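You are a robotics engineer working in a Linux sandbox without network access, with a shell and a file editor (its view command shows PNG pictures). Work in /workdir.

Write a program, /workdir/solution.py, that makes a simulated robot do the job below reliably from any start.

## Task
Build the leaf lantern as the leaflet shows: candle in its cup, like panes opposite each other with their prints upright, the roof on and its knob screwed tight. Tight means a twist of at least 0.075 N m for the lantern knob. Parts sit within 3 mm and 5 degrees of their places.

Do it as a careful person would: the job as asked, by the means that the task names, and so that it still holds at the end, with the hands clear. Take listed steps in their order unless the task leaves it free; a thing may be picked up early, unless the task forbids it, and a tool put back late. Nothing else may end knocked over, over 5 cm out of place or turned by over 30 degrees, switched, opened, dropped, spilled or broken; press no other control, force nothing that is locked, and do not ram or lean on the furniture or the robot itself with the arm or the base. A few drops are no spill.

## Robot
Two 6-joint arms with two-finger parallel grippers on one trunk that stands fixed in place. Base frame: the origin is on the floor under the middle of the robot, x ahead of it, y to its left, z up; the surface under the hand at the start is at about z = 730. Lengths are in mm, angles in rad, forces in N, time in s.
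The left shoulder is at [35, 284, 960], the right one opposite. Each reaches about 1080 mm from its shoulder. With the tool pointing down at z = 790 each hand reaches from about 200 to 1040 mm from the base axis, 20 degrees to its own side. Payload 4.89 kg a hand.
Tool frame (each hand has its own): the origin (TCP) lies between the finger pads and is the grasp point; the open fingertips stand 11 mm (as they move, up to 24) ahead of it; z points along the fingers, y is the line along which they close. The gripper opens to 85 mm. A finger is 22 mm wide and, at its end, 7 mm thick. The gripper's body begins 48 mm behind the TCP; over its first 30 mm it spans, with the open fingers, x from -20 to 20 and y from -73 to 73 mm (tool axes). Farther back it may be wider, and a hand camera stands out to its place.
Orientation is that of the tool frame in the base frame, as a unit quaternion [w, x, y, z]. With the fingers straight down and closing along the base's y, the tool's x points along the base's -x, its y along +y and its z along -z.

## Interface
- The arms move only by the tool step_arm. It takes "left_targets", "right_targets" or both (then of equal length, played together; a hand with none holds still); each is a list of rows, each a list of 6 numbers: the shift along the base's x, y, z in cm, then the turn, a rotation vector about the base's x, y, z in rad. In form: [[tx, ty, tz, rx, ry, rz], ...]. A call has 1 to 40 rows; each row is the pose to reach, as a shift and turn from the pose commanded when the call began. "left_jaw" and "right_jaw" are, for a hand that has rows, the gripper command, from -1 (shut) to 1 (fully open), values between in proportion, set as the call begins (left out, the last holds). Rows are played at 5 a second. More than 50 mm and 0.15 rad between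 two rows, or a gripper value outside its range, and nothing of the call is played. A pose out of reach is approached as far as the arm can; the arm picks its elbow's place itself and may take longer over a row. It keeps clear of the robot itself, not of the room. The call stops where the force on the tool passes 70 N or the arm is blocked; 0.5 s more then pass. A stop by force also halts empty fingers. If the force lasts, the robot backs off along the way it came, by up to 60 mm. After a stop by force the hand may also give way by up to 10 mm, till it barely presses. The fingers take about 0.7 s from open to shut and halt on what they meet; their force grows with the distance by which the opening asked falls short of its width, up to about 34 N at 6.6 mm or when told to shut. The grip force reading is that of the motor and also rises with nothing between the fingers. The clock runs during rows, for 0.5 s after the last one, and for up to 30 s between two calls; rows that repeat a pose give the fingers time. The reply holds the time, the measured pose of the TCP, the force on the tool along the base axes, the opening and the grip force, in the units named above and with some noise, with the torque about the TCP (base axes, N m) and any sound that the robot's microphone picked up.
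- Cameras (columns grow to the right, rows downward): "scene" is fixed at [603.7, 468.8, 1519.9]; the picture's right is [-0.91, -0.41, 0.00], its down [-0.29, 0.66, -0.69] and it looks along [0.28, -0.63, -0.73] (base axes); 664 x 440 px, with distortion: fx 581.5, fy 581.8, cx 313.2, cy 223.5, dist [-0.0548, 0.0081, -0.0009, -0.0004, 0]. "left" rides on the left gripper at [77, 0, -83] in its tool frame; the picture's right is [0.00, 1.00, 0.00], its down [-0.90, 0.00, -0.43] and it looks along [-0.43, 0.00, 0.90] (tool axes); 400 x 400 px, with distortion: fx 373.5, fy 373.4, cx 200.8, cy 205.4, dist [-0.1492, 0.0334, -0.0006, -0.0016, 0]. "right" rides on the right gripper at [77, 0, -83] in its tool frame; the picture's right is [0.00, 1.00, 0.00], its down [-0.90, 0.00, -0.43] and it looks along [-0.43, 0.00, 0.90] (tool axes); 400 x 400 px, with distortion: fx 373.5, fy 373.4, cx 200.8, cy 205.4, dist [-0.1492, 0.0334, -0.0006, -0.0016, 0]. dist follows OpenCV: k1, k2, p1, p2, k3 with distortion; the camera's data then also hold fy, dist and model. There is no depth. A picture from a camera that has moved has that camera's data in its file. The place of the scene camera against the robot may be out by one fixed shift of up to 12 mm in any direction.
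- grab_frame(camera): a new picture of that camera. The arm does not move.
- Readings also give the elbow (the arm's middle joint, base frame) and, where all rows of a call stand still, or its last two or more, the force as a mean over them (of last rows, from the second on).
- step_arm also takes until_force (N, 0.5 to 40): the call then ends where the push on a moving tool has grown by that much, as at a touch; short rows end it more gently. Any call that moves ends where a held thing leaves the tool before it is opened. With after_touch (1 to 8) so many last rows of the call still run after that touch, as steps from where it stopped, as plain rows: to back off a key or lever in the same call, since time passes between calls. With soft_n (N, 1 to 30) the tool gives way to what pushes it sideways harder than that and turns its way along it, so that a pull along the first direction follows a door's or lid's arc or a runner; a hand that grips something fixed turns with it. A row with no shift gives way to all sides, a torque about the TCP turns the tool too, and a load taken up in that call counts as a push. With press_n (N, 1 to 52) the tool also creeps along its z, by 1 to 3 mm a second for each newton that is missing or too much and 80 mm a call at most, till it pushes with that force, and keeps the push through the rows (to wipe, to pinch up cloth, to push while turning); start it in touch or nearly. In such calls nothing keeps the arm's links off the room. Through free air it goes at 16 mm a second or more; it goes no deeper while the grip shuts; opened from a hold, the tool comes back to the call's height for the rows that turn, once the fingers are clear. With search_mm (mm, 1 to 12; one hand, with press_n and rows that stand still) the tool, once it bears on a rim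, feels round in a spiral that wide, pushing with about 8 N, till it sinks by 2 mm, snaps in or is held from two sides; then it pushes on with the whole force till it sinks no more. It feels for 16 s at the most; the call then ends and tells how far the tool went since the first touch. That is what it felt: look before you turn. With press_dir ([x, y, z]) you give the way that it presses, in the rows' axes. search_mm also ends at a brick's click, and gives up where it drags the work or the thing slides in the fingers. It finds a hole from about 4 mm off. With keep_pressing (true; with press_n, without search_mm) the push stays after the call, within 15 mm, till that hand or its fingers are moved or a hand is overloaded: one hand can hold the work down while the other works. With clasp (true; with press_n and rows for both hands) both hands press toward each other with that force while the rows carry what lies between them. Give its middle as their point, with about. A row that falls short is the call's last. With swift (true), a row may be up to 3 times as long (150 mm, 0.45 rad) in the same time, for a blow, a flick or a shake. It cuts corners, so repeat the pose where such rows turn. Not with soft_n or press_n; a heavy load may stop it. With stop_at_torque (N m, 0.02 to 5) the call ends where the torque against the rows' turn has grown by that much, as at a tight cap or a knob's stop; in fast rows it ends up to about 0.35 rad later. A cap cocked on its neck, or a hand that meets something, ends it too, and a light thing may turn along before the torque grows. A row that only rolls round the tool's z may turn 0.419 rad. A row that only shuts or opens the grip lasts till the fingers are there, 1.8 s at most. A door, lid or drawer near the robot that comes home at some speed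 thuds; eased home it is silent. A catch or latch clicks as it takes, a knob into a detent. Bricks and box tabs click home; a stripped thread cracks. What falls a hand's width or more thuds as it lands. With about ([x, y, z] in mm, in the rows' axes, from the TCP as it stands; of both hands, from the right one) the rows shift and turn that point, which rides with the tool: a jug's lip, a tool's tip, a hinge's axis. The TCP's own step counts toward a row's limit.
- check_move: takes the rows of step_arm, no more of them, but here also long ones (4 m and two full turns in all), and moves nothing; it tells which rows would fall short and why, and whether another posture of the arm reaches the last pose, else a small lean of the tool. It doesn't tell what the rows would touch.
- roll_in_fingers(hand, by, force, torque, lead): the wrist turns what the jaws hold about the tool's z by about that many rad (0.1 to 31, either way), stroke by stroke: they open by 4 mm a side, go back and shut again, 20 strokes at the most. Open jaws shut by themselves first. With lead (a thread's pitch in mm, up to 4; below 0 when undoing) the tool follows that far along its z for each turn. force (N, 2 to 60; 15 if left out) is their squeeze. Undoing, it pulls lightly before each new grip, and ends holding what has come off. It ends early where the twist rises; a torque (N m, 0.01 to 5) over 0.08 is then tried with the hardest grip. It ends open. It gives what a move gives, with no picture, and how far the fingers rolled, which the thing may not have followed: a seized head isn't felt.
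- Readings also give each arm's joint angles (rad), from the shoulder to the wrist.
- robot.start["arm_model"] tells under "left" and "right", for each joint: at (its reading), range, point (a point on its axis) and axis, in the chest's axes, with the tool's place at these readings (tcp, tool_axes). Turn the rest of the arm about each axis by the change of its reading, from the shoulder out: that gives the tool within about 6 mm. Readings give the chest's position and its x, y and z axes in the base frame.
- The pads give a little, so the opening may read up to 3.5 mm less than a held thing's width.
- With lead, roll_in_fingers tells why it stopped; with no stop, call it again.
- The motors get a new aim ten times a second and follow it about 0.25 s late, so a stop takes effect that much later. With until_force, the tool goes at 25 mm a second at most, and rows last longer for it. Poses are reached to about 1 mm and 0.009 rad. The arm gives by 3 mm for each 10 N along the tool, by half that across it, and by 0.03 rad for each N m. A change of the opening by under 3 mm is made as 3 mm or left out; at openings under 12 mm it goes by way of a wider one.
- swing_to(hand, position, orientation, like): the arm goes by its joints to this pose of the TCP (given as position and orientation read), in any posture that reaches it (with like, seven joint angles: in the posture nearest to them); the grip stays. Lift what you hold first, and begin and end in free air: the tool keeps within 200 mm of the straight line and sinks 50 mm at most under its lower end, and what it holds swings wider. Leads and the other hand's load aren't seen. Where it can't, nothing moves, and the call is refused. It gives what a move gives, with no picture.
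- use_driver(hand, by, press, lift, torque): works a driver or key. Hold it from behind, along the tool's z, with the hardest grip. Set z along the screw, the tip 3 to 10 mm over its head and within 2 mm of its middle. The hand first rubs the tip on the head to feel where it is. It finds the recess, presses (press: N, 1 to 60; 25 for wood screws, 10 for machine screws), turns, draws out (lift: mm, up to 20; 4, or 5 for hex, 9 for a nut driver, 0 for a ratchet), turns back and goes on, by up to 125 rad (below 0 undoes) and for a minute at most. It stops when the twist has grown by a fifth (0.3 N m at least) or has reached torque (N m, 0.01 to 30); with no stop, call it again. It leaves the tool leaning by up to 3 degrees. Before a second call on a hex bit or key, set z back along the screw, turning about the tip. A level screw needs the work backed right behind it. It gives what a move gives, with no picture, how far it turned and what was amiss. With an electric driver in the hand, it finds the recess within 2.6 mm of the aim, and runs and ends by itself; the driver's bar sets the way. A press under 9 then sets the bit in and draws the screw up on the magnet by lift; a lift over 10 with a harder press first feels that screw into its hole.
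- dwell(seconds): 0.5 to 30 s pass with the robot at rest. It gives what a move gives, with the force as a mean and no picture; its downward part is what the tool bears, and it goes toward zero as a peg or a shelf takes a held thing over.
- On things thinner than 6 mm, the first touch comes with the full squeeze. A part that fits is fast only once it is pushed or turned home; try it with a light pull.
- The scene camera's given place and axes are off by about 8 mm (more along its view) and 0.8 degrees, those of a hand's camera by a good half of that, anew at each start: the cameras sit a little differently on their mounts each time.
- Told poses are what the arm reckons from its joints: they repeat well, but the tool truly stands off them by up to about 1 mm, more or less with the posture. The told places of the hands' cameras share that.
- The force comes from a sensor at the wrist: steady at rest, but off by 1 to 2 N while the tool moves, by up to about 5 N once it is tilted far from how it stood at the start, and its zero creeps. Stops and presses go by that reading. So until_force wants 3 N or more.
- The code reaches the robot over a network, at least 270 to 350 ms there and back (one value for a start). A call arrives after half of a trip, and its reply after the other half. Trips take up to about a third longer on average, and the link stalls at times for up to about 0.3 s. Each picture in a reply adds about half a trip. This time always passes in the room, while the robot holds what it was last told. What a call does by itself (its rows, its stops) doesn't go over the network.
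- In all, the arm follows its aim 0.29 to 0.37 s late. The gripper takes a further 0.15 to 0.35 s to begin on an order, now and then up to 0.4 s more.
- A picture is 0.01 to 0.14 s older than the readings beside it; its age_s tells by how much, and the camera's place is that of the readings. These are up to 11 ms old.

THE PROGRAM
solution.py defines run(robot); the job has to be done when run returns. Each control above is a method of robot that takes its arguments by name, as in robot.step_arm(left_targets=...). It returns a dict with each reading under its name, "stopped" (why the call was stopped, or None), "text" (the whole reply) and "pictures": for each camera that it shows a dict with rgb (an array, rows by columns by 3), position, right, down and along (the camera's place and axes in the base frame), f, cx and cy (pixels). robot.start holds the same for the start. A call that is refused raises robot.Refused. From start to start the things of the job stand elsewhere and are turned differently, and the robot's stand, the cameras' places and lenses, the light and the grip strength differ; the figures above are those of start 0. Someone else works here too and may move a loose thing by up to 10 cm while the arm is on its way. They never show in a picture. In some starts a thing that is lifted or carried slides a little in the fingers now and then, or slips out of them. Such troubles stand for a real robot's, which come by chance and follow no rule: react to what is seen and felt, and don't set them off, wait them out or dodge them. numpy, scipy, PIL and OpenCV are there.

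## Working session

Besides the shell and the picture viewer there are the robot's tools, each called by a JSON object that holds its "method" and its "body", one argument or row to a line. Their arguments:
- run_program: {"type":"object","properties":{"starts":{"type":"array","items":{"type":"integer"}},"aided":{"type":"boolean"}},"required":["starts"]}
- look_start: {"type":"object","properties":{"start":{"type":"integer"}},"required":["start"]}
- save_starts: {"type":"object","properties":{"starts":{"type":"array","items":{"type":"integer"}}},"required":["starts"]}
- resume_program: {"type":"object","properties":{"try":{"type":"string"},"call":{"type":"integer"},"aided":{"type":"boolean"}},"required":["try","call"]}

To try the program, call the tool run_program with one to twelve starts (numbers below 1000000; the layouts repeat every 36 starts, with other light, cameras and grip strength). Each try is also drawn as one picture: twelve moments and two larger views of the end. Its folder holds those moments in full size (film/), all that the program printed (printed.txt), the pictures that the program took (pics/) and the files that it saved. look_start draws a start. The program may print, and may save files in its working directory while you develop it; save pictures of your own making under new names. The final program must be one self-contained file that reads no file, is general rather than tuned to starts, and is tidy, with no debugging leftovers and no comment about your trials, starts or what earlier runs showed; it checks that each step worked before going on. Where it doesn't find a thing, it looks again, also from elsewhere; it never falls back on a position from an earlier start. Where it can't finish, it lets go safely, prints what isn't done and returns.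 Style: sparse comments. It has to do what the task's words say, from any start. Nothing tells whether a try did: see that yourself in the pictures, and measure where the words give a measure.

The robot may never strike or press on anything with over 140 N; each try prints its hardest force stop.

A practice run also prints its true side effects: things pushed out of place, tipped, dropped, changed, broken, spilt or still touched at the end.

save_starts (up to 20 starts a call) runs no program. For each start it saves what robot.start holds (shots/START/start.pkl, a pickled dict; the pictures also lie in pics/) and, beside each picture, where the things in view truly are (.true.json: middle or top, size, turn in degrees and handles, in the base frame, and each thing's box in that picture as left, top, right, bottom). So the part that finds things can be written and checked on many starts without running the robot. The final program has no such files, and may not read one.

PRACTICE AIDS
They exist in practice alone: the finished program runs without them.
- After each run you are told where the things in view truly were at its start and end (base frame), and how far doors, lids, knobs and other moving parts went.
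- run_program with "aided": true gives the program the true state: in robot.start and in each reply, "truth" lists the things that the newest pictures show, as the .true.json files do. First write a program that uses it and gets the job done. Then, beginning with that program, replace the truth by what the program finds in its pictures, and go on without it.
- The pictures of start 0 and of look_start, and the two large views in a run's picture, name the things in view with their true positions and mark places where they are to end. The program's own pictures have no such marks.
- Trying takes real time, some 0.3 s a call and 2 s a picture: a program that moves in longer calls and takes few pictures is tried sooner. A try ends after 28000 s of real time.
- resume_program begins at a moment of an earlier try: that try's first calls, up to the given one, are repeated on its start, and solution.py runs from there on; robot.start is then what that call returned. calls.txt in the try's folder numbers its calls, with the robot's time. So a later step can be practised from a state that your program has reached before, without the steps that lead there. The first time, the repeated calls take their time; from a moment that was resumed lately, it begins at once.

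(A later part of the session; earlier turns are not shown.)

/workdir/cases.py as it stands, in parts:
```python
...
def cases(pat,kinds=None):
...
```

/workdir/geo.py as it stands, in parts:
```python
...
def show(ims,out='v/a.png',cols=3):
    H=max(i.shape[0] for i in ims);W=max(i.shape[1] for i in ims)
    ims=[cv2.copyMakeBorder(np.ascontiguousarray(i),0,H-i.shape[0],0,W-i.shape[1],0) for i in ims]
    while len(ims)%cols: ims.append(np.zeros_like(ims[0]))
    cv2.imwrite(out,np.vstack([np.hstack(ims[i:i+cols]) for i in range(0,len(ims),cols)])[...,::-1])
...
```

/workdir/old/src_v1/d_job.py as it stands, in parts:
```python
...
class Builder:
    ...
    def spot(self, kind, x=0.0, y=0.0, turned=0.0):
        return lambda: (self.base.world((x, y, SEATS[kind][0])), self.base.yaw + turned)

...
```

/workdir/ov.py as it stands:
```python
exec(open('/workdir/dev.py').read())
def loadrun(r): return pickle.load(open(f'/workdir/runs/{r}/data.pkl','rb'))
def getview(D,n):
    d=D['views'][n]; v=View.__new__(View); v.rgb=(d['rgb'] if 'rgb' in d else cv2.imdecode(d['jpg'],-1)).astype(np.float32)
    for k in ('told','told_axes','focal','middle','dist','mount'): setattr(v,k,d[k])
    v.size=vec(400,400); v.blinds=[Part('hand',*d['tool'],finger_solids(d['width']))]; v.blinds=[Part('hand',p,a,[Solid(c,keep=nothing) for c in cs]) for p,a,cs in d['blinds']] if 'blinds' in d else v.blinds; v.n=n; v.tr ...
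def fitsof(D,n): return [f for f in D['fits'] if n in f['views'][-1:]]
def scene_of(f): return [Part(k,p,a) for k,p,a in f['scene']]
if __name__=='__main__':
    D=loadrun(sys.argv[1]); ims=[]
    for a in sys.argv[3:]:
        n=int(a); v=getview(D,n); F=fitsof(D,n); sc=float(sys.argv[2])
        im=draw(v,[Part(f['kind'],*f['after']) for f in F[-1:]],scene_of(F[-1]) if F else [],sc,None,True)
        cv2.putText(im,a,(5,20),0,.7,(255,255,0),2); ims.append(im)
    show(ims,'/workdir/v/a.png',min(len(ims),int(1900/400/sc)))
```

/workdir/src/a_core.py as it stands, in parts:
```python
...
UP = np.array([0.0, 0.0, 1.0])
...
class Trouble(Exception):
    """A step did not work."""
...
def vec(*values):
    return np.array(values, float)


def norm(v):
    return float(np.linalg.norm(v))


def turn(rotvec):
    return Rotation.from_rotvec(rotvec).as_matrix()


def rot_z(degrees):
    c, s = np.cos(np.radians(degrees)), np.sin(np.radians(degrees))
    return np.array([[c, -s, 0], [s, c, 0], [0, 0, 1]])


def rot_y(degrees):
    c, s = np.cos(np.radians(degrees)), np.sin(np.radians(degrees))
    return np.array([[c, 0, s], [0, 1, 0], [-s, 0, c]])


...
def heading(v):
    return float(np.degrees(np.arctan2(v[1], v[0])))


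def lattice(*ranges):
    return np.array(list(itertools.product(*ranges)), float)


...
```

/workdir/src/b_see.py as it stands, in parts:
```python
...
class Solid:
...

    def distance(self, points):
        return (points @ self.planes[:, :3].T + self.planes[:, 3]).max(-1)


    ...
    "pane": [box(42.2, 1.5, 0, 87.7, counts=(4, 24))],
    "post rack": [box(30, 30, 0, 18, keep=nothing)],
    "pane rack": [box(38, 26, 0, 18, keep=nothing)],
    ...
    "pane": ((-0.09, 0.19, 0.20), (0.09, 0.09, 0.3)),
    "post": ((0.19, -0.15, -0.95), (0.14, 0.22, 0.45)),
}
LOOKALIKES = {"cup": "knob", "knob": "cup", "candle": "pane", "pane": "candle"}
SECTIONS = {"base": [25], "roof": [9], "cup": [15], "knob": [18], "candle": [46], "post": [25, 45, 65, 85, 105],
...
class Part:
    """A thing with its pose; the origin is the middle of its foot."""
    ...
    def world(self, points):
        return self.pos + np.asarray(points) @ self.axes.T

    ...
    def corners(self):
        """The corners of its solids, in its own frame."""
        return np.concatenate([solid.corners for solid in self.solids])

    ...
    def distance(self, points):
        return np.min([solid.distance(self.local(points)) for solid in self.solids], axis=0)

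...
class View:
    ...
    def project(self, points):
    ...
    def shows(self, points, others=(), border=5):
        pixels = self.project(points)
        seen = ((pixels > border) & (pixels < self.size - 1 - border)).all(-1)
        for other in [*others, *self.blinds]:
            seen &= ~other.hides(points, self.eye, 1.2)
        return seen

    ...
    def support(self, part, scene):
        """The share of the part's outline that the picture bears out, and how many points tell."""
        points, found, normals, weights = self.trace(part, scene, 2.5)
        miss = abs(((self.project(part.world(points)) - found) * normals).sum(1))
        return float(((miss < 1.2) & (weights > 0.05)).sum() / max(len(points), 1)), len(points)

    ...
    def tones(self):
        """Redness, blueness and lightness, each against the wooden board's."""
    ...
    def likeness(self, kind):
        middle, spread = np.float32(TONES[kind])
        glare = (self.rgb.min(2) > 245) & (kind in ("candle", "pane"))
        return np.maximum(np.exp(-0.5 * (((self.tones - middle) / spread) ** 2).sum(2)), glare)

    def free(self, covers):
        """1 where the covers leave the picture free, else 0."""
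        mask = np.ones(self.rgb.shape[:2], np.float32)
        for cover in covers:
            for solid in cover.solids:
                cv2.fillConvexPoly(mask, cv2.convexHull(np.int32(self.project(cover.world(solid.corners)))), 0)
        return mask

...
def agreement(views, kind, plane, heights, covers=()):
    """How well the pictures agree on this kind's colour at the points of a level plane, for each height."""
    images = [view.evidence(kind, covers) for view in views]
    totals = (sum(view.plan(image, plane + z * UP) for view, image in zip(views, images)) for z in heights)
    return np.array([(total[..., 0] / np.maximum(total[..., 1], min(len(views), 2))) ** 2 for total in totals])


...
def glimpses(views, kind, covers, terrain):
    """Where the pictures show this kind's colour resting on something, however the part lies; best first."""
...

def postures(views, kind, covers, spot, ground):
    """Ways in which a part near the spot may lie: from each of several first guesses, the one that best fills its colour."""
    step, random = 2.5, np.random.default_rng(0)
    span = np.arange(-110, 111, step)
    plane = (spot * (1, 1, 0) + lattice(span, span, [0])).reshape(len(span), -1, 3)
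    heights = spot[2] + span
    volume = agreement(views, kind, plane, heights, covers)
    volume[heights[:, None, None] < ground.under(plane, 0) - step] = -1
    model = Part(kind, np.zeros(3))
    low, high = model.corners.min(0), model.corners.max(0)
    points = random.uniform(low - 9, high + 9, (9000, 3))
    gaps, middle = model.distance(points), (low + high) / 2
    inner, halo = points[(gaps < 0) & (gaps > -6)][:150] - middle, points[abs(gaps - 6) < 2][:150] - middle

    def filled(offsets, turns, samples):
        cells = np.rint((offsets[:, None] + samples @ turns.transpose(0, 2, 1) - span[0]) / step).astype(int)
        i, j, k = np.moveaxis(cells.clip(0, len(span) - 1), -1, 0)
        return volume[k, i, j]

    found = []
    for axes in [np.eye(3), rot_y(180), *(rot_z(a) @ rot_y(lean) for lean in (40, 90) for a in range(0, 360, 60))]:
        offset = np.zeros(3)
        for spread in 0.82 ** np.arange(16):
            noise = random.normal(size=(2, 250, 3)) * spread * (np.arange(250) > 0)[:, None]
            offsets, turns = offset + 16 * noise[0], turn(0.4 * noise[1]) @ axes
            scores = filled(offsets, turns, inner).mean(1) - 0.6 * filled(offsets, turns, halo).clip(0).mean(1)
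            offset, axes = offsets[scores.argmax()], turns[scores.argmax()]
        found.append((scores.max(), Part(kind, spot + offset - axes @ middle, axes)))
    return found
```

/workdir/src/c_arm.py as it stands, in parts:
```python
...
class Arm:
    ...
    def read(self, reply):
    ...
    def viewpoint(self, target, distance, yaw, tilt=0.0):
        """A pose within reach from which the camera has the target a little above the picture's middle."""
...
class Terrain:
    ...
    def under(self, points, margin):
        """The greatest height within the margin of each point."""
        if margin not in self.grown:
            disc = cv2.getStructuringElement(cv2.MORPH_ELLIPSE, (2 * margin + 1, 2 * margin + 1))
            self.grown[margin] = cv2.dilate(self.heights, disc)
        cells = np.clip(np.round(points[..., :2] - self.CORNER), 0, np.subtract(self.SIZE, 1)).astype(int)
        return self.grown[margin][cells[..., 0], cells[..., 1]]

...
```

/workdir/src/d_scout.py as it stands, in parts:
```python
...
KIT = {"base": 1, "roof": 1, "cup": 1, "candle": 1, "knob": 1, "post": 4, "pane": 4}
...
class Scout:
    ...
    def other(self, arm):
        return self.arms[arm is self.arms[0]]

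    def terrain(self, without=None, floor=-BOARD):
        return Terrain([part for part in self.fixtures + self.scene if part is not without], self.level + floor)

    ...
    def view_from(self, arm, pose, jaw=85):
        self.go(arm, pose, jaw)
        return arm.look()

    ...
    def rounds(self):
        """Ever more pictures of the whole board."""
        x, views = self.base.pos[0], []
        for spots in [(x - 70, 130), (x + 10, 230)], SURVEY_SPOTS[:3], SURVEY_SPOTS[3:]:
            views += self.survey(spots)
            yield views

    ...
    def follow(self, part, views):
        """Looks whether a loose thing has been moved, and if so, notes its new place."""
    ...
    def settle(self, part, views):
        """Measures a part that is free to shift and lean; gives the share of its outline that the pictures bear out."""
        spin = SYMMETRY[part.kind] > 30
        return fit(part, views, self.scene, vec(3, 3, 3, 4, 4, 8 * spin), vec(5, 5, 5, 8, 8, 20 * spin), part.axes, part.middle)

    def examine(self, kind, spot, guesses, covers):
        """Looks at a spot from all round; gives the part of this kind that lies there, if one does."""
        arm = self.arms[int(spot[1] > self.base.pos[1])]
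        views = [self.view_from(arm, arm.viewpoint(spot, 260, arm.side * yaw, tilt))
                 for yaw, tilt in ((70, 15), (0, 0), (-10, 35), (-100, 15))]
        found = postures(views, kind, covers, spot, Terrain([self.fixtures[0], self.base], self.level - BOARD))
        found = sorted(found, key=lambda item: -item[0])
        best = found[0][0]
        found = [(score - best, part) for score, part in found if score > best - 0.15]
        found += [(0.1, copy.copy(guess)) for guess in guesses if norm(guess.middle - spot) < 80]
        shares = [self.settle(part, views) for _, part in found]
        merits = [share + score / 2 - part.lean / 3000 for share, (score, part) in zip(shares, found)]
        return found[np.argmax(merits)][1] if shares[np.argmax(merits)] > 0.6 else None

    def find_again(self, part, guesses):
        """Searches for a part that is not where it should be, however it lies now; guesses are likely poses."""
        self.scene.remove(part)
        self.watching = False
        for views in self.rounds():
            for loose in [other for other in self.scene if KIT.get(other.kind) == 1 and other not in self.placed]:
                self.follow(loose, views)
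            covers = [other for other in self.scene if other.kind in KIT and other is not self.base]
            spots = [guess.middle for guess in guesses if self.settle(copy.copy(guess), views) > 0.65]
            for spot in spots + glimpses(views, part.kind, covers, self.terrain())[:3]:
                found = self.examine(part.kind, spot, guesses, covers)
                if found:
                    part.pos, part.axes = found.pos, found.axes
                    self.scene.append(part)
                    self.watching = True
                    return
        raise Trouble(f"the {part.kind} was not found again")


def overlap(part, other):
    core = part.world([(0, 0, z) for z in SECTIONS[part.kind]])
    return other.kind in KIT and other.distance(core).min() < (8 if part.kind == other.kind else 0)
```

View /workdir/v/a.png

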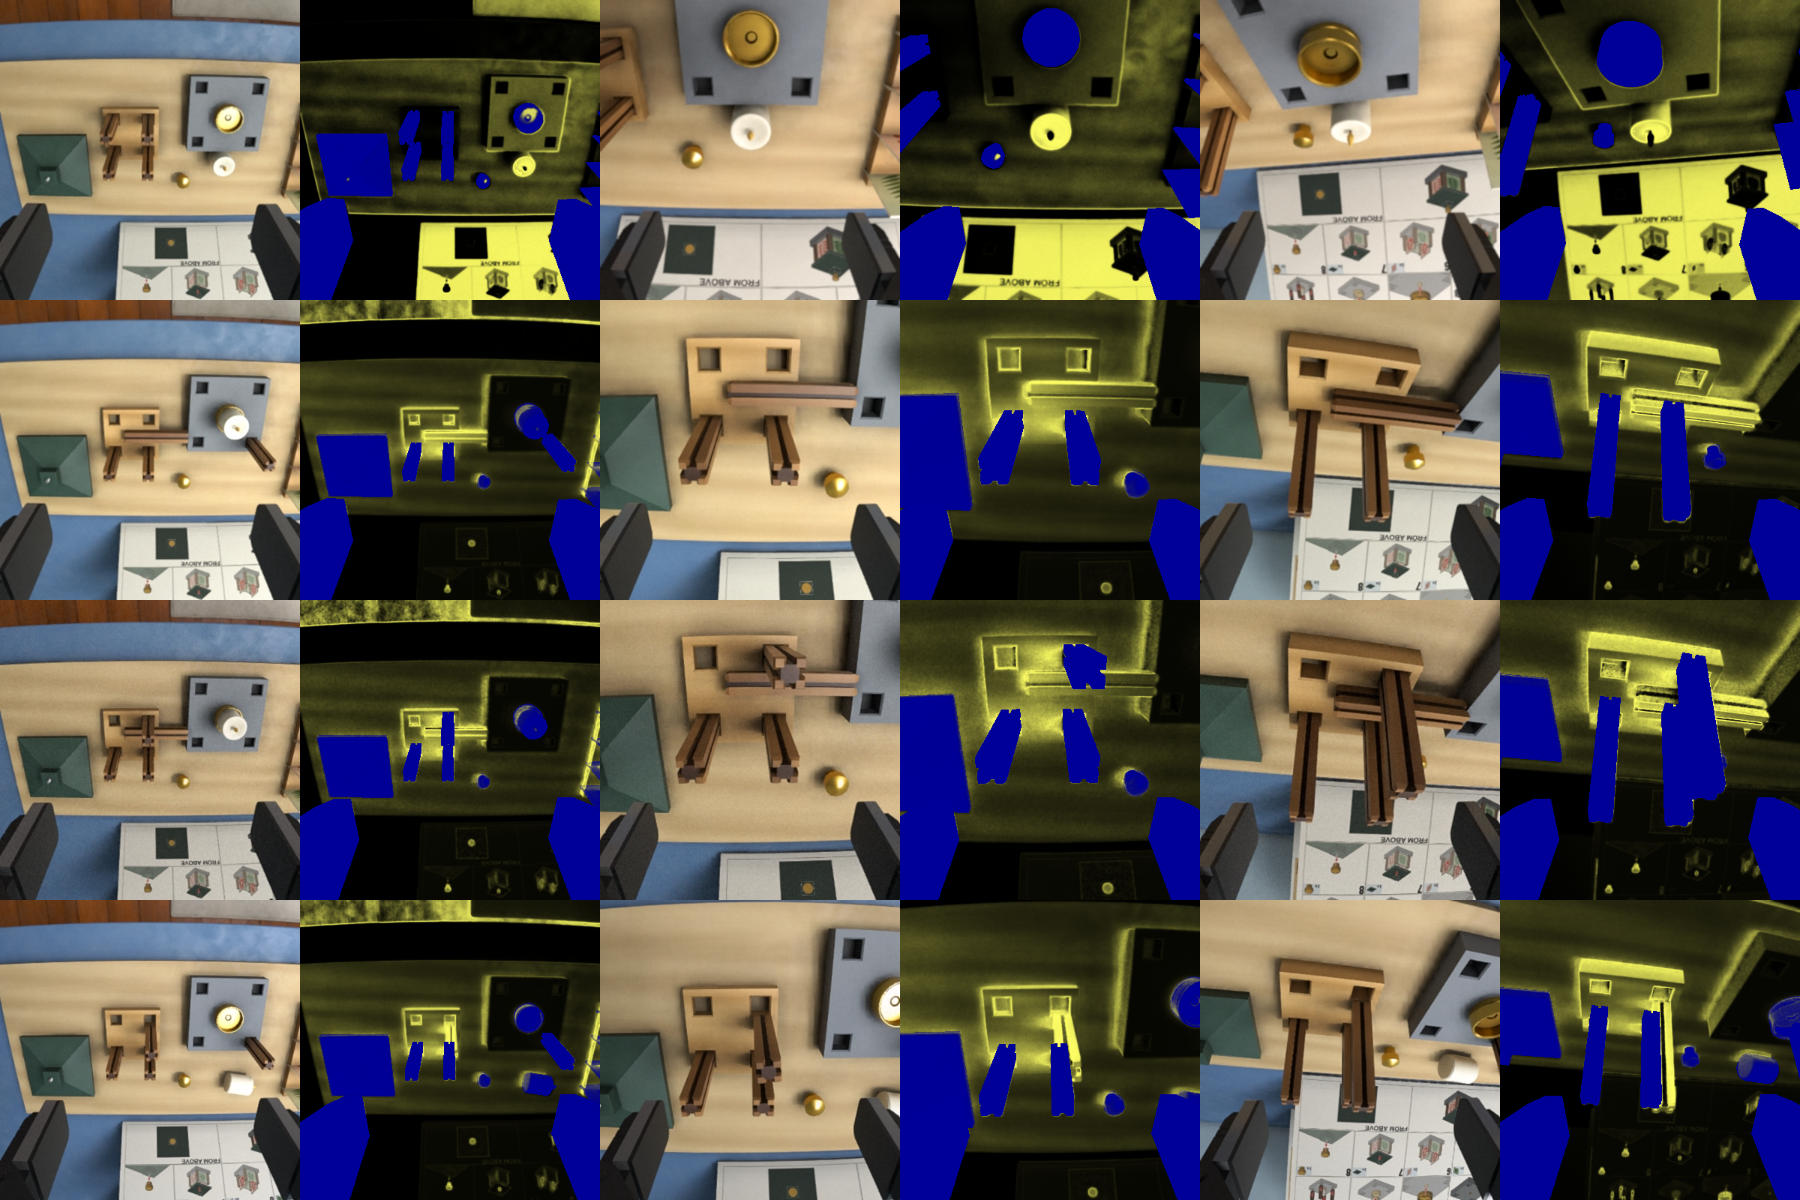

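```bash
cd /workdir && cat > /tmp/c3.py <<'E'
exec(open('/workdir/cases.py').read())
G=collections.defaultdict(list); rng=np.random.default_rng(0)
er=lambda m,k=3: cv2.erode(np.uint8(m),np.ones((k,k)))>0
lying={'022_0:312':-105,'022_11:139':None,'022_4:136':None,'022_13:96':None}
for c in cases('022'):
    if not c['first']: continue
    b=c['b']; t=c['truth']; k=c['kind']; p=None
    if t['tilt']==0: p=Part(k,np.array(t['centre'])-Part(k,(0,0,0)).middle)
    elif c['name'] in lying:
        best=[]
        for a in range(0,180,4):
            ax=rot_z(a)@rot_y(90); q=Part(k,np.array(t['centre'])-ax@Part(k,(0,0,0)).middle,ax)
            best.append((sum(v.support(q,b.scene)[0] for v in c['views']),a,q))
            if k=='candle':
                ax=rot_z(a+180)@rot_y(90); q=Part(k,np.array(t['centre'])-ax@Part(k,(0,0,0)).middle,ax)
                best.append((sum(v.support(q,b.scene)[0] for v in c['views']),a+180,q))
        s,a,p=max(best,key=lambda z:z[0]); print(c['name'],a,s/4,b.settle(p,c['views']),p.pos,p.lean)
    else: continue
    for v in c['views']+c['far']:
        allp=b.scene+[p]; T=v.tones; hand=er(v.free(v.blinds),9)
        for q in allp:
            if q.kind not in ('post','candle','base','cup','knob'): continue
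            if q.kind=='candle': q2=Part('candle',q.pos,q.axes,q.solids[:1])
            else: q2=q
            m=er(1-v.free([q2]))&er(v.free([o for o in allp if o is not q and o.kind in KIT and o.kind!='base' and not (o.kind==q.kind)]))&hand
            x=T[m]; G[q.kind+('_lying' if q.lean>45 else '')].append(x[rng.permutation(len(x))[:60 if q.lean<45 else 600]])
        m=er(v.free([o for o in allp if o.kind in KIT]),5)&hand
        rk=er(1-v.free([o for o in allp if o.kind=='post rack']))
        x=T[m&rk]; G['rack'].append(x[rng.permutation(len(x))[:200]])
        yy,xx=np.mgrid[:400,:400]; pts=lattice(np.arange(-80,220,3),np.arange(-400,400,3),[0])+b.base.pos
        px=np.int32(v.project(pts[v.shows(pts)])); mm=np.zeros((400,400),bool); mm[px[:,1],px[:,0]]=1
        x=T[m&mm&~rk]; G['board'].append(x[rng.permutation(len(x))[:300]])
G={k:np.concatenate(v) for k,v in G.items()}; pickle.dump(G,open('/tmp/tones.pkl','wb'))
cols={'board':(200,200,200),'rack':(255,200,0),'post':(255,0,0),'post_lying':(255,0,255),'base':(0,120,255),'candle':(0,200,0),'candle_lying':(0,255,255)}
ims=[]
for (i,j,si,sj) in ((0,1,500,400),(0,2,500,220),(1,2,400,220)):
    im=np.zeros((600,600,3),np.uint8)
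    for g in np.arange(-2,2,.2 if j==1 else .5): cv2.line(im,(0,int(300-(g+(j==2)*.7)*sj)),(600,int(300-(g+(j==2)*.7)*sj)),(60,60,60)); cv2.putText(im,'%.1f'%g,(0,int(300-(g+(j==2)*.7)*sj)),0,.4,(255,255,255))
    for g in np.arange(-1,1,.2): cv2.line(im,(int(300+g*si),0),(int(300+g*si),600),(60,60,60)); cv2.putText(im,'%.1f'%g,(int(300+g*si),595),0,.4,(255,255,255))
    for k,col in cols.items():
        x=G[k][rng.permutation(len(G[k]))[:4000]]; u=np.int32(300+x[:,i]*si).clip(0,599); w=np.int32(300-(x[:,j]+(j==2)*.7)*sj).clip(0,599); im[w,u]=col
    ims.append(im)
show(ims,'/workdir/v/a.png',3)
E
python3 /tmp/c3.py
```

```text
022_0:312 88 0.6711116220849386 0.8175965665236051 [ 779.56 -252.33  766.94] 89.49438194889389
022_11:139 24 0.6979422538246067 0.6678445229681979 [772.34 -68.89 766.72] 88.65297885026757
022_13:96 80 0.7682153829273646 0.9533678756476683 [929.76  42.84 761.52] 90.71014215490318
022_4:136 100 0.7424297924297925 0.8733333333333333 [ 782.81 -215.34  767.77] 89.39410743126898
```

View /workdir/v/a.png

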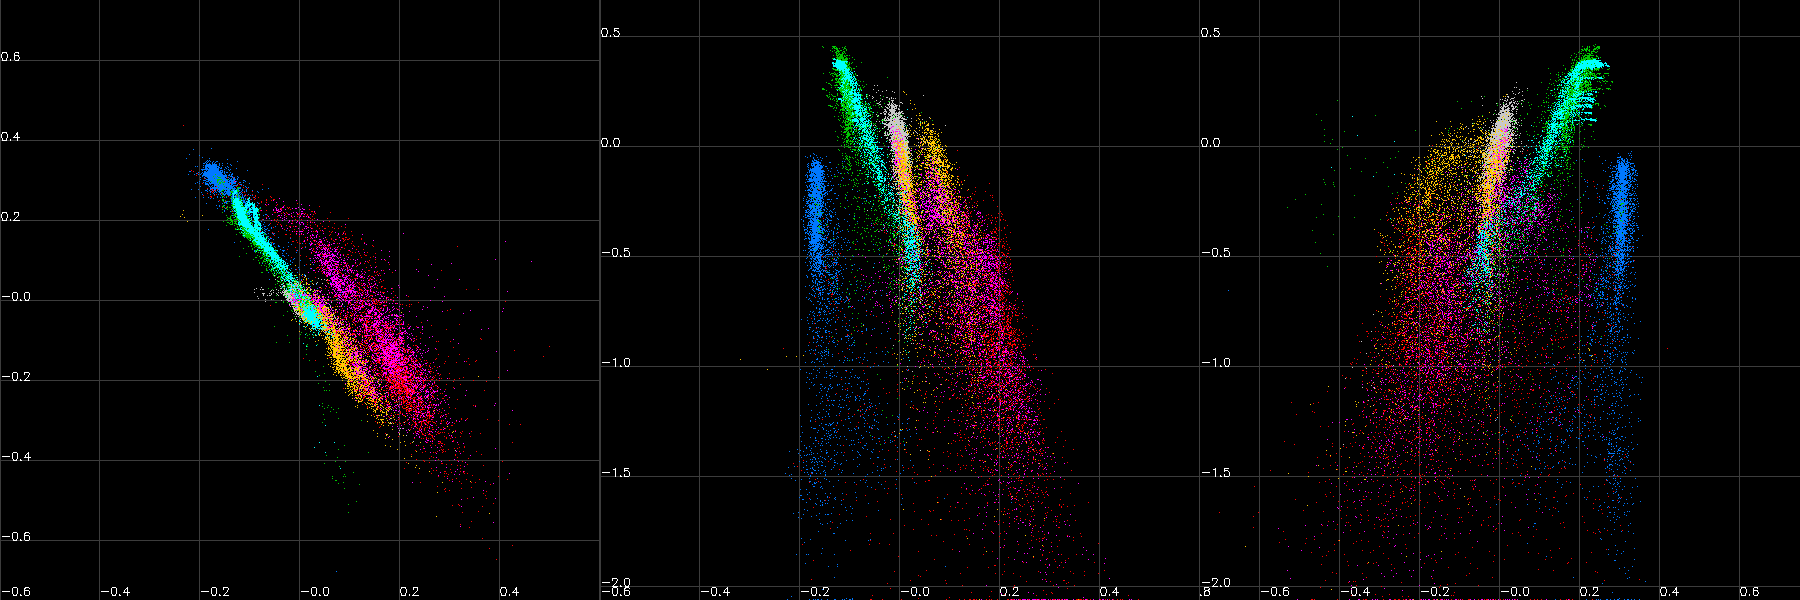

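```bash
cd /workdir && python3 - <<'E'
s=open('src/b_see.py').read()
s=s.replace('''    "post": ((0.19, -0.15, -0.95), (0.14, 0.22, 0.45)),
''','''    "post": ((0.13, -0.10, -0.85), (0.05, 0.28, 0.55)),
    "flame": ((0.10, -0.45, 0.0), (0.12, 0.2, 0.5)),
''')
s=s.replace('''LOOKALIKES = {"cup": "knob", "knob": "cup", "candle": "pane", "pane": "candle"}''','''LOOKALIKES = {"cup": "knob", "knob": "cup", "candle": "pane", "pane": "candle", "post": "pane"}''')
s=s.replace('''        glare = (self.rgb.min(2) > 245) & (kind in ("candle", "pane"))
        return np.maximum(np.exp(-0.5 * (((self.tones - middle) / spread) ** 2).sum(2)), glare)
''','''        tones = self.tones.copy()
        tones[..., 0] += 0.55 * tones[..., 1] * (kind == "post")  # tells its ruddy wood from the rack's in any shade
        glare = (self.rgb.min(2) > 245) & (kind in ("candle", "pane"))
        return np.maximum(np.exp(-0.5 * (((tones - middle) / spread) ** 2).sum(2)), glare)
''')
a=s.index("def postures(")
s=s[:a]+'''def postures(views, kind, covers, spot, terrain):
    """Ways in which a part may rest near the spot: (score, part) pairs, each filling the seen colour as well as it can."""
    step, random = 2.5, np.random.default_rng(0)
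    span = np.arange(-110, 111, step)
    plane = (spot * (1, 1, 0) + lattice(span, span, [0])).reshape(len(span), -1, 3)
    volume = agreement(views, kind, plane, spot[2] + span, covers)
    model = Part(kind, np.zeros(3))
    points = random.uniform(model.corners.min(0) - 9, model.corners.max(0) + 9, (9000, 3))
    gaps, points = model.distance(points), points - model.middle
    inner, halo = points[(gaps < 0) & (gaps > -6)][:150], points[abs(gaps - 6) < 2][:150]
    skin = 0.96 * np.concatenate([inner, model.corners - model.middle])

    def judge(middles, turns):
        placed = [middles[:, None] + samples @ turns.transpose(0, 2, 1) for samples in (skin, inner, halo)]
        lift = (terrain.under(placed[0], 0) - placed[0][..., 2]).max(1)[:, None] * UP
        cells = (np.rint((p + lift[:, None] - spot - span[0]) / step).astype(int).clip(0, len(span) - 1) for p in placed[1:])
        filled, spilt = (volume[c[..., 2], c[..., 0], c[..., 1]].mean(1) for c in cells)
        return middles + lift, filled - 0.6 * spilt - 0.003 * (middles + lift - spot)[:, 2]

    found, free, flat = [], vec(1, 1, 1), vec(0, 0, 1)
    starts = [(0, 0, flat), (0, 45, flat), (0, 0, free), (180, 0, free)]
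    starts += [(lean, yaw, ways) for lean, ways in ((90, flat), (80, free), (35, free)) for yaw in range(0, 360, 60)]
    for lean, yaw, ways in starts:
        middle, axes = spot, rot_z(yaw) @ rot_y(lean)
        for spread in 0.8 ** np.arange(14):
            noise = random.normal(size=(2, 200, 3)) * spread * (np.arange(200) > 0)[:, None]
            turns = turn(0.4 * ways * noise[1]) @ axes
            middles, scores = judge(middle + 18 * noise[0], turns)
            middle, axes = middles[scores.argmax()], turns[scores.argmax()]
        found.append((scores.max(), Part(kind, middle - axes @ model.middle, axes)))
    return found
'''
open('src/b_see.py','w').write(s)
E
cat > /tmp/c4.py <<'E'
exec(open('/workdir/cases.py').read())
for c in cases('022'):
    if not c['first'] or (sys.argv[1:] and c['name'] not in sys.argv[1:]): continue
    b=c['b']; t=c['truth']; k=c['kind']; covers=[o for o in b.scene if o.kind in KIT and o is not b.base]
    g=glimpses(c['far'],k,covers,b.terrain())[:3]
    print(c['name'],k,t['centre'],t['tilt'],'glimpse err',[round(norm(x-t['centre'])) for x in g])
    if not sys.argv[1:]: continue
    t0=time.time(); f=sorted(postures(c['views'],k,covers,g[0],b.terrain()),key=lambda z:-z[0]); print(' time',time.time()-t0)
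    for sc,p in f[:9]:
        e0=p.middle-t['centre']; l0=p.lean; sh=b.settle(p,c['views'])
        print('    %.2f'%sc,e0.round(),round(l0),'-> %.2f'%sh,(p.middle-t['centre']).round(1),round(p.lean),'dir',round(heading(p.axes[:,2])))
E
python3 /tmp/c4.py; python3 /tmp/c4.py 022_0:109 022_0:312 022_11:139 022_4:136 022_13:96
```

```text
022_0:62 cup [877.0, 4.0, 751.0] 0 glimpse err [12, 126, 254]
022_0:109 candle [828.0, -76.0, 772.0] 0 glimpse err [17, 216, 331]
022_0:206 candle [828.0, -76.0, 772.0] 0 glimpse err [17, 216, 335]
022_0:240 candle [756.0, -80.0, 805.0] 59 glimpse err [11, 266, 384]
022_0:283 post [790.0, -27.0, 804.0] 0 glimpse err [16, 240, 285]
022_0:312 post [778.0, -197.0, 768.0] 90 glimpse err [52, 44, 327]
022_11:66 cup [927.0, 154.0, 751.0] 0 glimpse err [11, 149, 251]
022_11:110 candle [793.0, 74.0, 805.0] 0 glimpse err [7, 357, 338]
022_11:139 post [822.0, -47.0, 768.0] 90 glimpse err [57, 23, 343]
022_11:168 post [835.0, -56.0, 771.0] 90 glimpse err [53, 45, 15]
022_13:68 cup [792.0, 25.0, 777.0] 0 glimpse err [20, 177, 298]
022_13:96 candle [936.0, 73.0, 761.0] 90 glimpse err [17, 238, 211]
022_13:125 post [820.0, -25.0, 822.0] 0 glimpse err [28, 299, 121]
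022_13:170 post [818.0, -108.0, 814.0] 0 glimpse err [15, 361, 205]
022_13:289 pane [793.0, -23.0, 811.0] 0 glimpse err [310, 374, 294]
022_13:346 roof [788.0, -145.0, 783.0] 125 glimpse err [26, 410, 302]
022_2:67 cup [742.0, 75.0, 777.0] 0 glimpse err [21, 154, 220]
022_2:101 candle [877.0, 77.0, 772.0] 0 glimpse err [11, 293, 197]
022_2:146 post [788.0, 104.0, 822.0] 0 glimpse err [34, 243, 207]
022_2:191 post [790.0, 27.0, 804.0] 0 glimpse err [2, 270, 100]
022_2:296 pane [742.0, 27.0, 811.0] 0 glimpse err [314, 379, 300]
022_2:344 roof [851.0, -242.0, 772.0] 0 glimpse err [47, 469, 275]
022_2:371 roof [851.0, -241.0, 772.0] 0 glimpse err [48, 468, 270]
022_2:416 knob [877.0, 8.0, 755.0] 0 glimpse err [5, 141, 150]
022_4:62 cup [877.0, 53.0, 751.0] 0 glimpse err [11, 131, 253]
022_4:107 candle [743.0, -25.0, 805.0] 0 glimpse err [5, 397, 337]
022_4:136 post [773.0, -161.0, 768.0] 90 glimpse err [34, 47, 336]
022_4:165 post [790.0, -73.0, 804.0] 0 glimpse err [148, 16, 62]
022_5:66 cup [857.0, 92.0, 751.0] 0 glimpse err [11, 146, 233]
022_5:109 candle [877.0, 25.0, 772.0] 0 glimpse err [12, 301, 191]
022_5:153 post [787.0, 54.0, 822.0] 0 glimpse err [34, 244, 256]
022_5:198 post [752.0, -110.0, 796.0] 0 glimpse err [26, 362, 321]
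022_5:346 roof [742.0, 25.0, 882.0] 0 glimpse err [142, 293, 329]
022_5:376 knob [876.0, -43.0, 755.0] 0 glimpse err [5, 145, 227]
022_0:109 candle [828.0, -76.0, 772.0] 0 glimpse err [17, 216, 331]
 time 1.887071132659912
    0.60 [ 9.  2. -3.] 157 -> 0.56 [ 7.9 -0.3 -6.7] 154 dir -5
    0.58 [ 9.  3. -3.] 155 -> 0.54 [ 6.6  2.1 -5.5] 155 dir 7
    0.58 [ 9.  2. -3.] 159 -> 0.60 [11.4 -0.6 -4. ] 156 dir -6
    0.56 [ 8.  2. -3.] 158 -> 0.56 [11.7 -0.5 -4.4] 156 dir -5
    0.55 [10.  2. -3.] 155 -> 0.54 [12.1  2.2 -3.8] 155 dir 7
    0.54 [5. 0. 3.] 31 -> 0.62 [6.  1.  0.8] 32 dir -174
    0.54 [5. 1. 3.] 32 -> 0.60 [5.9 1.1 1. ] 31 dir -175
    0.54 [7. 3. 3.] 25 -> 0.61 [ 5.2 -0.5  0.1] 26 dir 165
    0.54 [7. 3. 3.] 22 -> 0.67 [ 3.7  0.3 -0.5] 16 dir 172
022_0:312 post [778.0, -197.0, 768.0] 90 glimpse err [52, 44, 327]
 time 1.5589947700500488
    0.39 [ 1. -3. -2.] 91 -> 0.82 [ 1.4 -0.3 -0.6] 89 dir 90
    0.38 [ 1. -1.  0.] 91 -> 0.80 [ 1.3 -0.3 -0.4] 90 dir -90
    0.38 [ 0. -0.  2.] 91 -> 0.81 [ 1.3 -0.3 -0.4] 90 dir -90
    0.37 [ 2. -4. -0.] 91 -> 0.79 [ 1.3 -0.3 -0.4] 90 dir -90
    0.37 [ 1. -4.  0.] 90 -> 0.80 [ 1.3 -0.3 -0.4] 90 dir -90
    0.37 [ 2. -3. -1.] 85 -> 0.81 [ 1.3 -0.3 -0.4] 90 dir -90
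    0.36 [ 1. -4. -1.] 88 -> 0.80 [ 1.3 -0.3 -0.4] 90 dir -90
    0.36 [ 2. -3. -1.] 88 -> 0.80 [ 1.3 -0.3 -0.4] 90 dir -90
    0.36 [ 2. -2. -1.] 90 -> 0.80 [ 1.3 -0.3 -0.4] 90 dir -90
022_11:139 post [822.0, -47.0, 768.0] 90 glimpse err [57, 23, 343]
 time 2.0306127071380615
    0.51 [-1. -2. -1.] 84 -> 0.81 [-1.4  0.1 -0.5] 90 dir -90
    0.51 [-2.  0. -0.] 87 -> 0.81 [-1.4  0.1 -0.5] 90 dir -90
    0.50 [-1. -3.  1.] 101 -> 0.73 [-1.4 -2.9  1.5] 102 dir 89
    0.50 [-1.  0. -0.] 102 -> 0.74 [-1.3  0.7  0.5] 102 dir 89
    0.50 [-2. -0.  1.] 89 -> 0.86 [-1.3  0.2 -0.6] 90 dir 90
    0.49 [-2.  0.  2.] 88 -> 0.86 [-1.3  0.2 -0.6] 90 dir 90
    0.49 [-1. -3. -1.] 85 -> 0.82 [-1.4  0.  -0.5] 90 dir -90
    0.49 [-2. -0.  1.] 89 -> 0.83 [-0.7  0.2 -0.5] 90 dir 90
    0.48 [-2. -2. -0.] 94 -> 0.86 [-1.3  0.2 -0.6] 90 dir 90
022_13:96 candle [936.0, 73.0, 761.0] 90 glimpse err [17, 238, 211]
 time 2.053436040878296
    0.69 [-0.  0.  5.] 138 -> 0.56 [-2.3  1.6  4.8] 139 dir 49
    0.68 [ 2. -0.  4.] 128 -> 0.53 [-0.1  1.5  5.3] 130 dir 46
    0.68 [2. 1. 4.] 128 -> 0.65 [-2.4  3.8  4.1] 127 dir 50
    0.68 [1. 3. 4.] 128 -> 0.65 [-2.4  3.8  4.2] 127 dir 50
    0.68 [0. 1. 4.] 130 -> 0.58 [-2.1  3.1  5.1] 131 dir 56
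    0.68 [1. 2. 4.] 129 -> 0.65 [-2.5  3.9  4.2] 128 dir 49
    0.66 [ -0. -11.   4.] 136 -> 0.58 [ -3.6 -13.8   0.6] 137 dir -58
    0.65 [-7. -6. 14.] 46 -> 0.64 [-7.6 -4.9 13.4] 46 dir -127
    0.65 [1. 2. 4.] 80 -> 0.96 [-0.4  0.8  0.1] 91 dir 79
022_4:136 post [773.0, -161.0, 768.0] 90 glimpse err [34, 47, 336]
 time 1.9867734909057617
    0.54 [-0.  0.  0.] 91 -> 0.87 [-0.1 -0.2  0.4] 89 dir 100
    0.54 [-1. -0.  1.] 94 -> 0.87 [-0.2 -0.2  0.4] 89 dir 100
    0.51 [-0. -4.  1.] 94 -> 0.87 [-0.2 -0.2  0.4] 89 dir 100
    0.50 [-1.  0.  0.] 90 -> 0.87 [-0.1 -0.2  0.4] 89 dir 100
    0.50 [-1.  0.  0.] 90 -> 0.87 [-0.2 -0.2  0.4] 89 dir 100
    0.50 [ 2. -5.  1.] 88 -> 0.58 [-1.5 -3.3  2.5] 89 dir -80
    0.50 [-0.  1.  2.] 91 -> 0.87 [-0.2 -0.2  0.4] 89 dir 100
    0.50 [-0.  0.  1.] 91 -> 0.88 [-0.1 -0.2  0.4] 89 dir 100
    0.49 [ 0. -3.  0.] 90 -> 0.84 [-0.2 -0.6  0.4] 90 dir -80
```

```bash
cd /workdir && cat > /tmp/c5.py <<'E'
exec(open('/workdir/cases.py').read())
ims=[]
for c in cases('022',['post']):
    if c['name'] in ('022_0:312','022_4:136'):
        m=np.array(c['truth']['centre']); d=rot_z(90 if '312' in c['name'] else 100)[:,0]
        for s in (-1,1):
            for v in c['views']:
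                u,w=np.int32(v.project(m+s*50*d)); im=cv2.copyMakeBorder(v.rgb.astype(np.uint8),60,60,60,60,0)[w+30:w+90,u+30:u+90]
                if im.shape[:2]!=(60,60): im=np.zeros((60,60,3),np.uint8)
                ims.append(cv2.resize(im,(240,240),interpolation=cv2.INTER_CUBIC))
show(ims,'/workdir/v/a.png',8)
E
python3 /tmp/c5.py; sed -i 's/f\[:9\]/f/' /tmp/c4.py; python3 /tmp/c4.py 022_0:109 022_0:240 | awk 'NR<3 || $0~/^022/ || $0 ~ /-> (0.[6-9]|1)/'
```

```text
022_0:109 candle [828.0, -76.0, 772.0] 0 glimpse err [17, 216, 331]
 time 2.4485397338867188
    0.58 [ 9.  2. -3.] 159 -> 0.60 [11.4 -0.6 -4. ] 156 dir -6
    0.54 [5. 0. 3.] 31 -> 0.62 [6.  1.  0.8] 32 dir -174
    0.54 [5. 1. 3.] 32 -> 0.60 [5.9 1.1 1. ] 31 dir -175
    0.54 [7. 3. 3.] 25 -> 0.61 [ 5.2 -0.5  0.1] 26 dir 165
    0.54 [7. 3. 3.] 22 -> 0.67 [ 3.7  0.3 -0.5] 16 dir 172
    0.54 [5. 0. 3.] 34 -> 0.62 [6.  1.1 0.8] 31 dir -175
    0.53 [7. 3. 3.] 35 -> 0.66 [5.8 0.1 0.6] 33 dir 174
    0.51 [5. 2. 3.] 40 -> 0.60 [6.4 2.2 1.2] 38 dir -165
    0.47 [ 4.  2. -2.] 0 -> 0.95 [ 1.1  0.6 -0.2] 1 dir 86
    0.46 [ 3.  2. -2.] 0 -> 0.94 [ 1.1  0.6 -0.2] 1 dir 84
    0.42 [ 2. -6.  1.] 90 -> 0.60 [ 1.4 -1.7 -2.1] 86 dir -108
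022_0:240 candle [756.0, -80.0, 805.0] 59 glimpse err [11, 266, 384]
```

View /workdir/v/a.png

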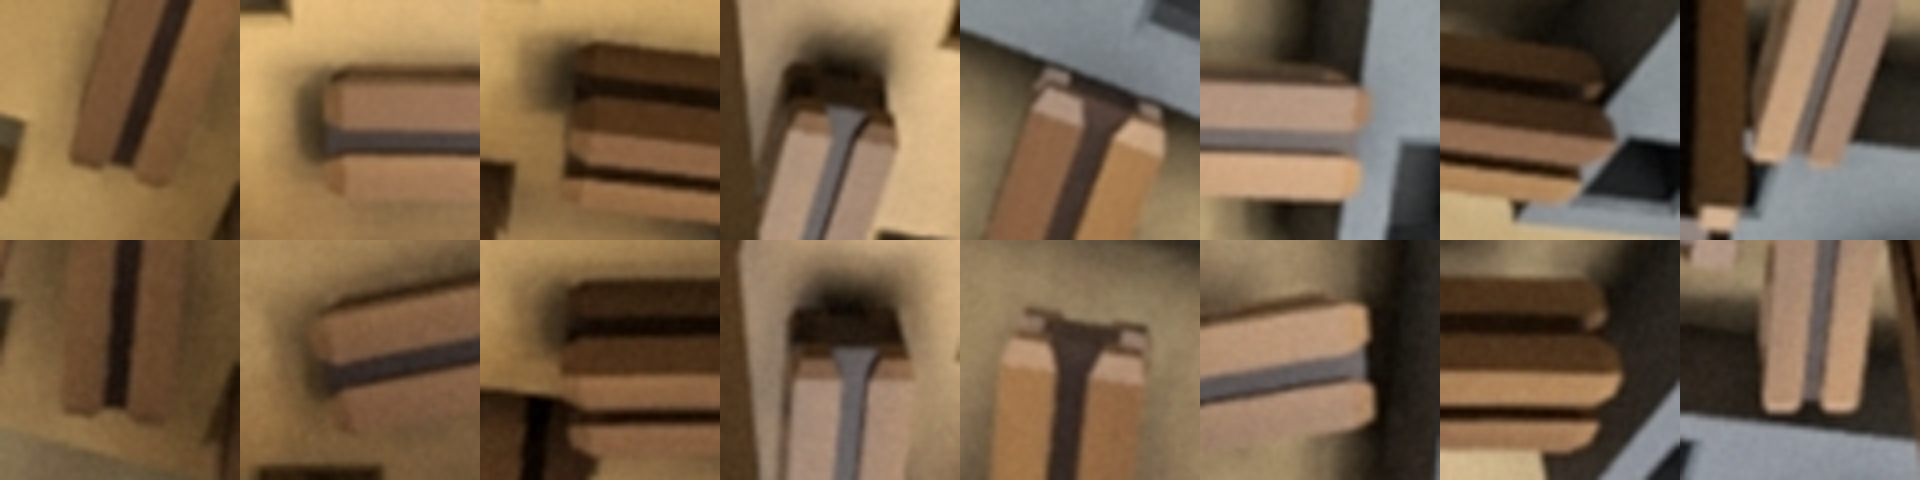

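```bash
cd /workdir && python3 - <<'E'
s=open('src/b_see.py').read()
a=s.index("def postures(")
s=s[:a]+'''def postures(views, kind, covers, spot, terrain):
    """Ways in which a part may lie near the spot, flat on the terrain or propped up, each filling its colour as seen."""
    step, random = 2.5, np.random.default_rng(0)
    span = np.arange(-110, 111, step)
    plane = (spot * (1, 1, 0) + lattice(span, span, [0])).reshape(len(span), -1, 3)
    volume = agreement(views, kind, plane, spot[2] + span, covers)
    volume[spot[2] + span < terrain.heights.min()] = -1
    model = Part(kind, np.zeros(3))
    points = random.uniform(model.corners.min(0) - 9, model.corners.max(0) + 9, (9000, 3))
    gaps, points = model.distance(points), points - model.middle
    inner, halo = points[(gaps < 0) & (gaps > -6)][:150], points[abs(gaps - 6) < 2][:150]
    skin = 0.96 * np.concatenate([inner, model.corners - model.middle])

    def spread_out(samples, middles, turns):
        return middles[:, None] + samples @ turns.transpose(0, 2, 1)

    def colour(points):
        cells = np.rint((points - spot - span[0]) / step).astype(int).clip(0, len(span) - 1)
        return volume[cells[..., 2], cells[..., 0], cells[..., 1]]

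    for lean, yaw in [(0, 0), (0, 45), (5, 0), (180, 0), *itertools.product((35, 80, 90), range(0, 360, 60))]:
        middle, axes, flat = spot, rot_z(yaw) @ rot_y(lean), lean in (0, 90)
        for spread in 0.8 ** np.arange(14):
            noise = random.normal(size=(2, 200, 3)) * spread * (np.arange(200) > 0)[:, None]
            middles, turns = middle + 18 * noise[0], turn(0.4 * noise[1] * (UP if flat else 1)) @ axes
            if flat:
                points = spread_out(skin, middles, turns)
                middles[:, 2] += (terrain.under(points, 0) - points[..., 2]).max(1)
            filled, spilt = (colour(spread_out(samples, middles, turns)) for samples in (inner, halo))
            best = (filled.mean(1) - 0.6 * spilt.clip(0).mean(1)).argmax()
            middle, axes = middles[best], turns[best]
        yield Part(kind, middle - axes @ model.middle, axes)
'''
s=s.replace('''    def distance(self, points):
        return np.min([solid''','''    def flipped(self):
        """The part turned end for end where it lies."""
        return Part(self.kind, self.world((0, 0, self.solids[0].corners[:, 2].max())), self.axes @ rot_y(180))

    def distance(self, points):
        return np.min([solid''')
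open('src/b_see.py','w').write(s)
s=open('src/d_scout.py').read()
a=s.index("    def examine("); b=s.index("    def find_again(")
s=s[:a]+'''    def identify(self, kind, views, spot, guesses, covers):
        """The part of this kind that close pictures of a spot show there, if they show one."""
        def merit(part):
            share = self.settle(part, views)
            flame = kind == "candle" and agreement(views, "flame", part.world([(0, 0, 54)]), [0]).item()
            return share + 0.2 * flame - part.lean / 3000

        found = [copy.copy(guess) for guess in guesses if norm(guess.middle - spot) < 80]
        found += postures(views, kind, covers, spot, self.terrain())
        found = sorted(sorted(found, key=merit)[-6:], key=merit)[-3:]
        best = max(found + [part.flipped() for part in found if kind in ("candle", "post")], key=merit)
        return best if self.settle(best, views) > 0.7 else None

'''+s[b:]
a=s.index("    def find_again("); b=s.index("def overlap(")
s=s[:a]+'''    def find_again(self, part, guesses):
        """Searches for a part that is not where it should be, however it lies now; guesses are likely poses."""
        self.scene.remove(part)
        self.watching = False
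        for views, aside in zip(self.rounds(), (0, 25, -25)):
            for loose in [other for other in self.scene if KIT.get(other.kind) == 1 and other not in self.placed]:
                self.follow(loose, views)
            covers = [other for other in self.scene if other.kind in KIT and other is not self.base]
            spots = [guess.middle for guess in guesses if self.settle(copy.copy(guess), views) > 0.65]
            spots += glimpses(views, part.kind, covers, self.terrain())[:3]
            for spot in spots + [np.r_[part.pos[:2], self.terrain().under(part.pos, 20) + 15]]:
                arm = self.arms[int(spot[1] > self.base.pos[1])]
                close = [self.view_from(arm, arm.viewpoint(spot, 260, arm.side * yaw + aside, tilt))
                         for yaw, tilt in ((70, 15), (0, 0), (-10, 35), (-100, 15))]
                found = self.identify(part.kind, close, spot, guesses, covers)
                if found:
                    part.pos, part.axes, self.watching = found.pos, found.axes, True
                    self.scene.append(part)
                    return
        raise Trouble(f"the {part.kind} was not found again")


'''+s[b:]
open('src/d_scout.py','w').write(s)
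E
cat > /tmp/c4.py <<'E'
exec(open('/workdir/cases.py').read())
from multiprocessing import Pool
def one(pat):
  for c in cases(pat):
    if sys.argv[2:] and c['name'] not in sys.argv[2:]: continue
    b=c['b']; t=c['truth']; k=c['kind']; covers=[o for o in b.scene if o.kind in KIT and o is not b.base]
    t0=time.time(); p=b.identify(k,c['views'],c['spot'],c['guesses'],covers)
    print(c['name'],k,'spot off',round(norm(c['spot']-t['centre'])),'tilt',t['tilt'],'->',p and ((p.middle-t['centre']).round(1),round(p.lean),round(heading(p.axes[:,2])),round(b.settle(p,c['views']),2), k=='candle' and [round(agreement(c['views'], "flame", q.world([(0, 0, 54)]), [0]).item(),2) for q in (p,p.flipped())]),round(time.time()-t0),flush=True)
with Pool(3) as P: P.map(one,[r.split('/')[-1] for r in glob.glob(f'/workdir/runs/{sys.argv[1]}*')],1)
E
nproc; OMP_NUM_THREADS=1 python3 /tmp/c4.py 022 2>&1 | sort
```

```text
2
Still running in the background as job /tmp/bash_jobs.1000/a31fb815af0b (pid 4980).
```

```bash
sleep 60; cat /tmp/bash_jobs.1000/a31fb815af0b/stdout; ps aux | grep c4.py | head; free -m
```

```text
2
agent     5011  0.0  0.0   4320  2668 ?        S    01:03   0:00 grep c4.py
               total        used        free      shared  buff/cache   available
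Mem:            3984         812        3086          13         312        3172
Swap:              0           0           0
```

```bash
cd /workdir; kill -- -$(cat /tmp/bash_jobs.1000/a31fb815af0b/pid); sleep 1; cat /tmp/bash_jobs.1000/a31fb815af0b/stdout; cat > /tmp/c6.py <<'E'
exec(open('/workdir/cases.py').read())
import cProfile,pstats
c=next(cases('022_start11',['post'])); b=c['b']; covers=[o for o in b.scene if o.kind in KIT and o is not b.base]
ps=list(postures(c['views'],'post',covers,c['spot'],b.terrain()))
pr=cProfile.Profile(); pr.enable(); [b.settle(p,c['views']) for p in ps[:4]]; pr.disable()
pstats.Stats(pr).sort_stats('cumtime').print_stats(14)
E
python3 /tmp/c6.py | cut -c1-130 | tail -22
```

```text
2
         610209 function calls in 12.677 seconds

   Ordered by: cumulative time
   List reduced from 205 to 14 due to restriction <14>

   ncalls  tottime  percall  cumtime  percall filename:lineno(function)
        4    0.000    0.000   12.677    3.169 /workdir/src/d_scout.py:182(settle)
        4    0.010    0.002   12.677    3.169 /workdir/src/b_see.py:319(fit)
       20    0.011    0.001   12.155    0.608 /workdir/src/b_see.py:337(<genexpr>)
       16    2.128    0.133   12.144    0.759 /workdir/src/b_see.py:287(match)
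     7360    0.298    0.000    6.183    0.001 /workdir/src/b_see.py:153(rise)
    27828    6.070    0.000    6.070    0.000 {method 'reduce' of 'numpy.ufunc' objects}
    11640    0.006    0.000    5.989    0.001 {method 'sum' of 'numpy.ndarray' objects}
     7296    1.488    0.000    3.635    0.000 /workdir/src/b_see.py:296(<genexpr>)
     4928    0.024    0.000    1.913    0.000 /workdir/src/b_see.py:197(sample)
     4928    1.547    0.000    1.547    0.000 {remap}
       64    0.046    0.001    0.339    0.005 /workdir/src/b_see.py:225(trace)
       80    0.009    0.000    0.258    0.003 /workdir/src/b_see.py:208(outline)
```

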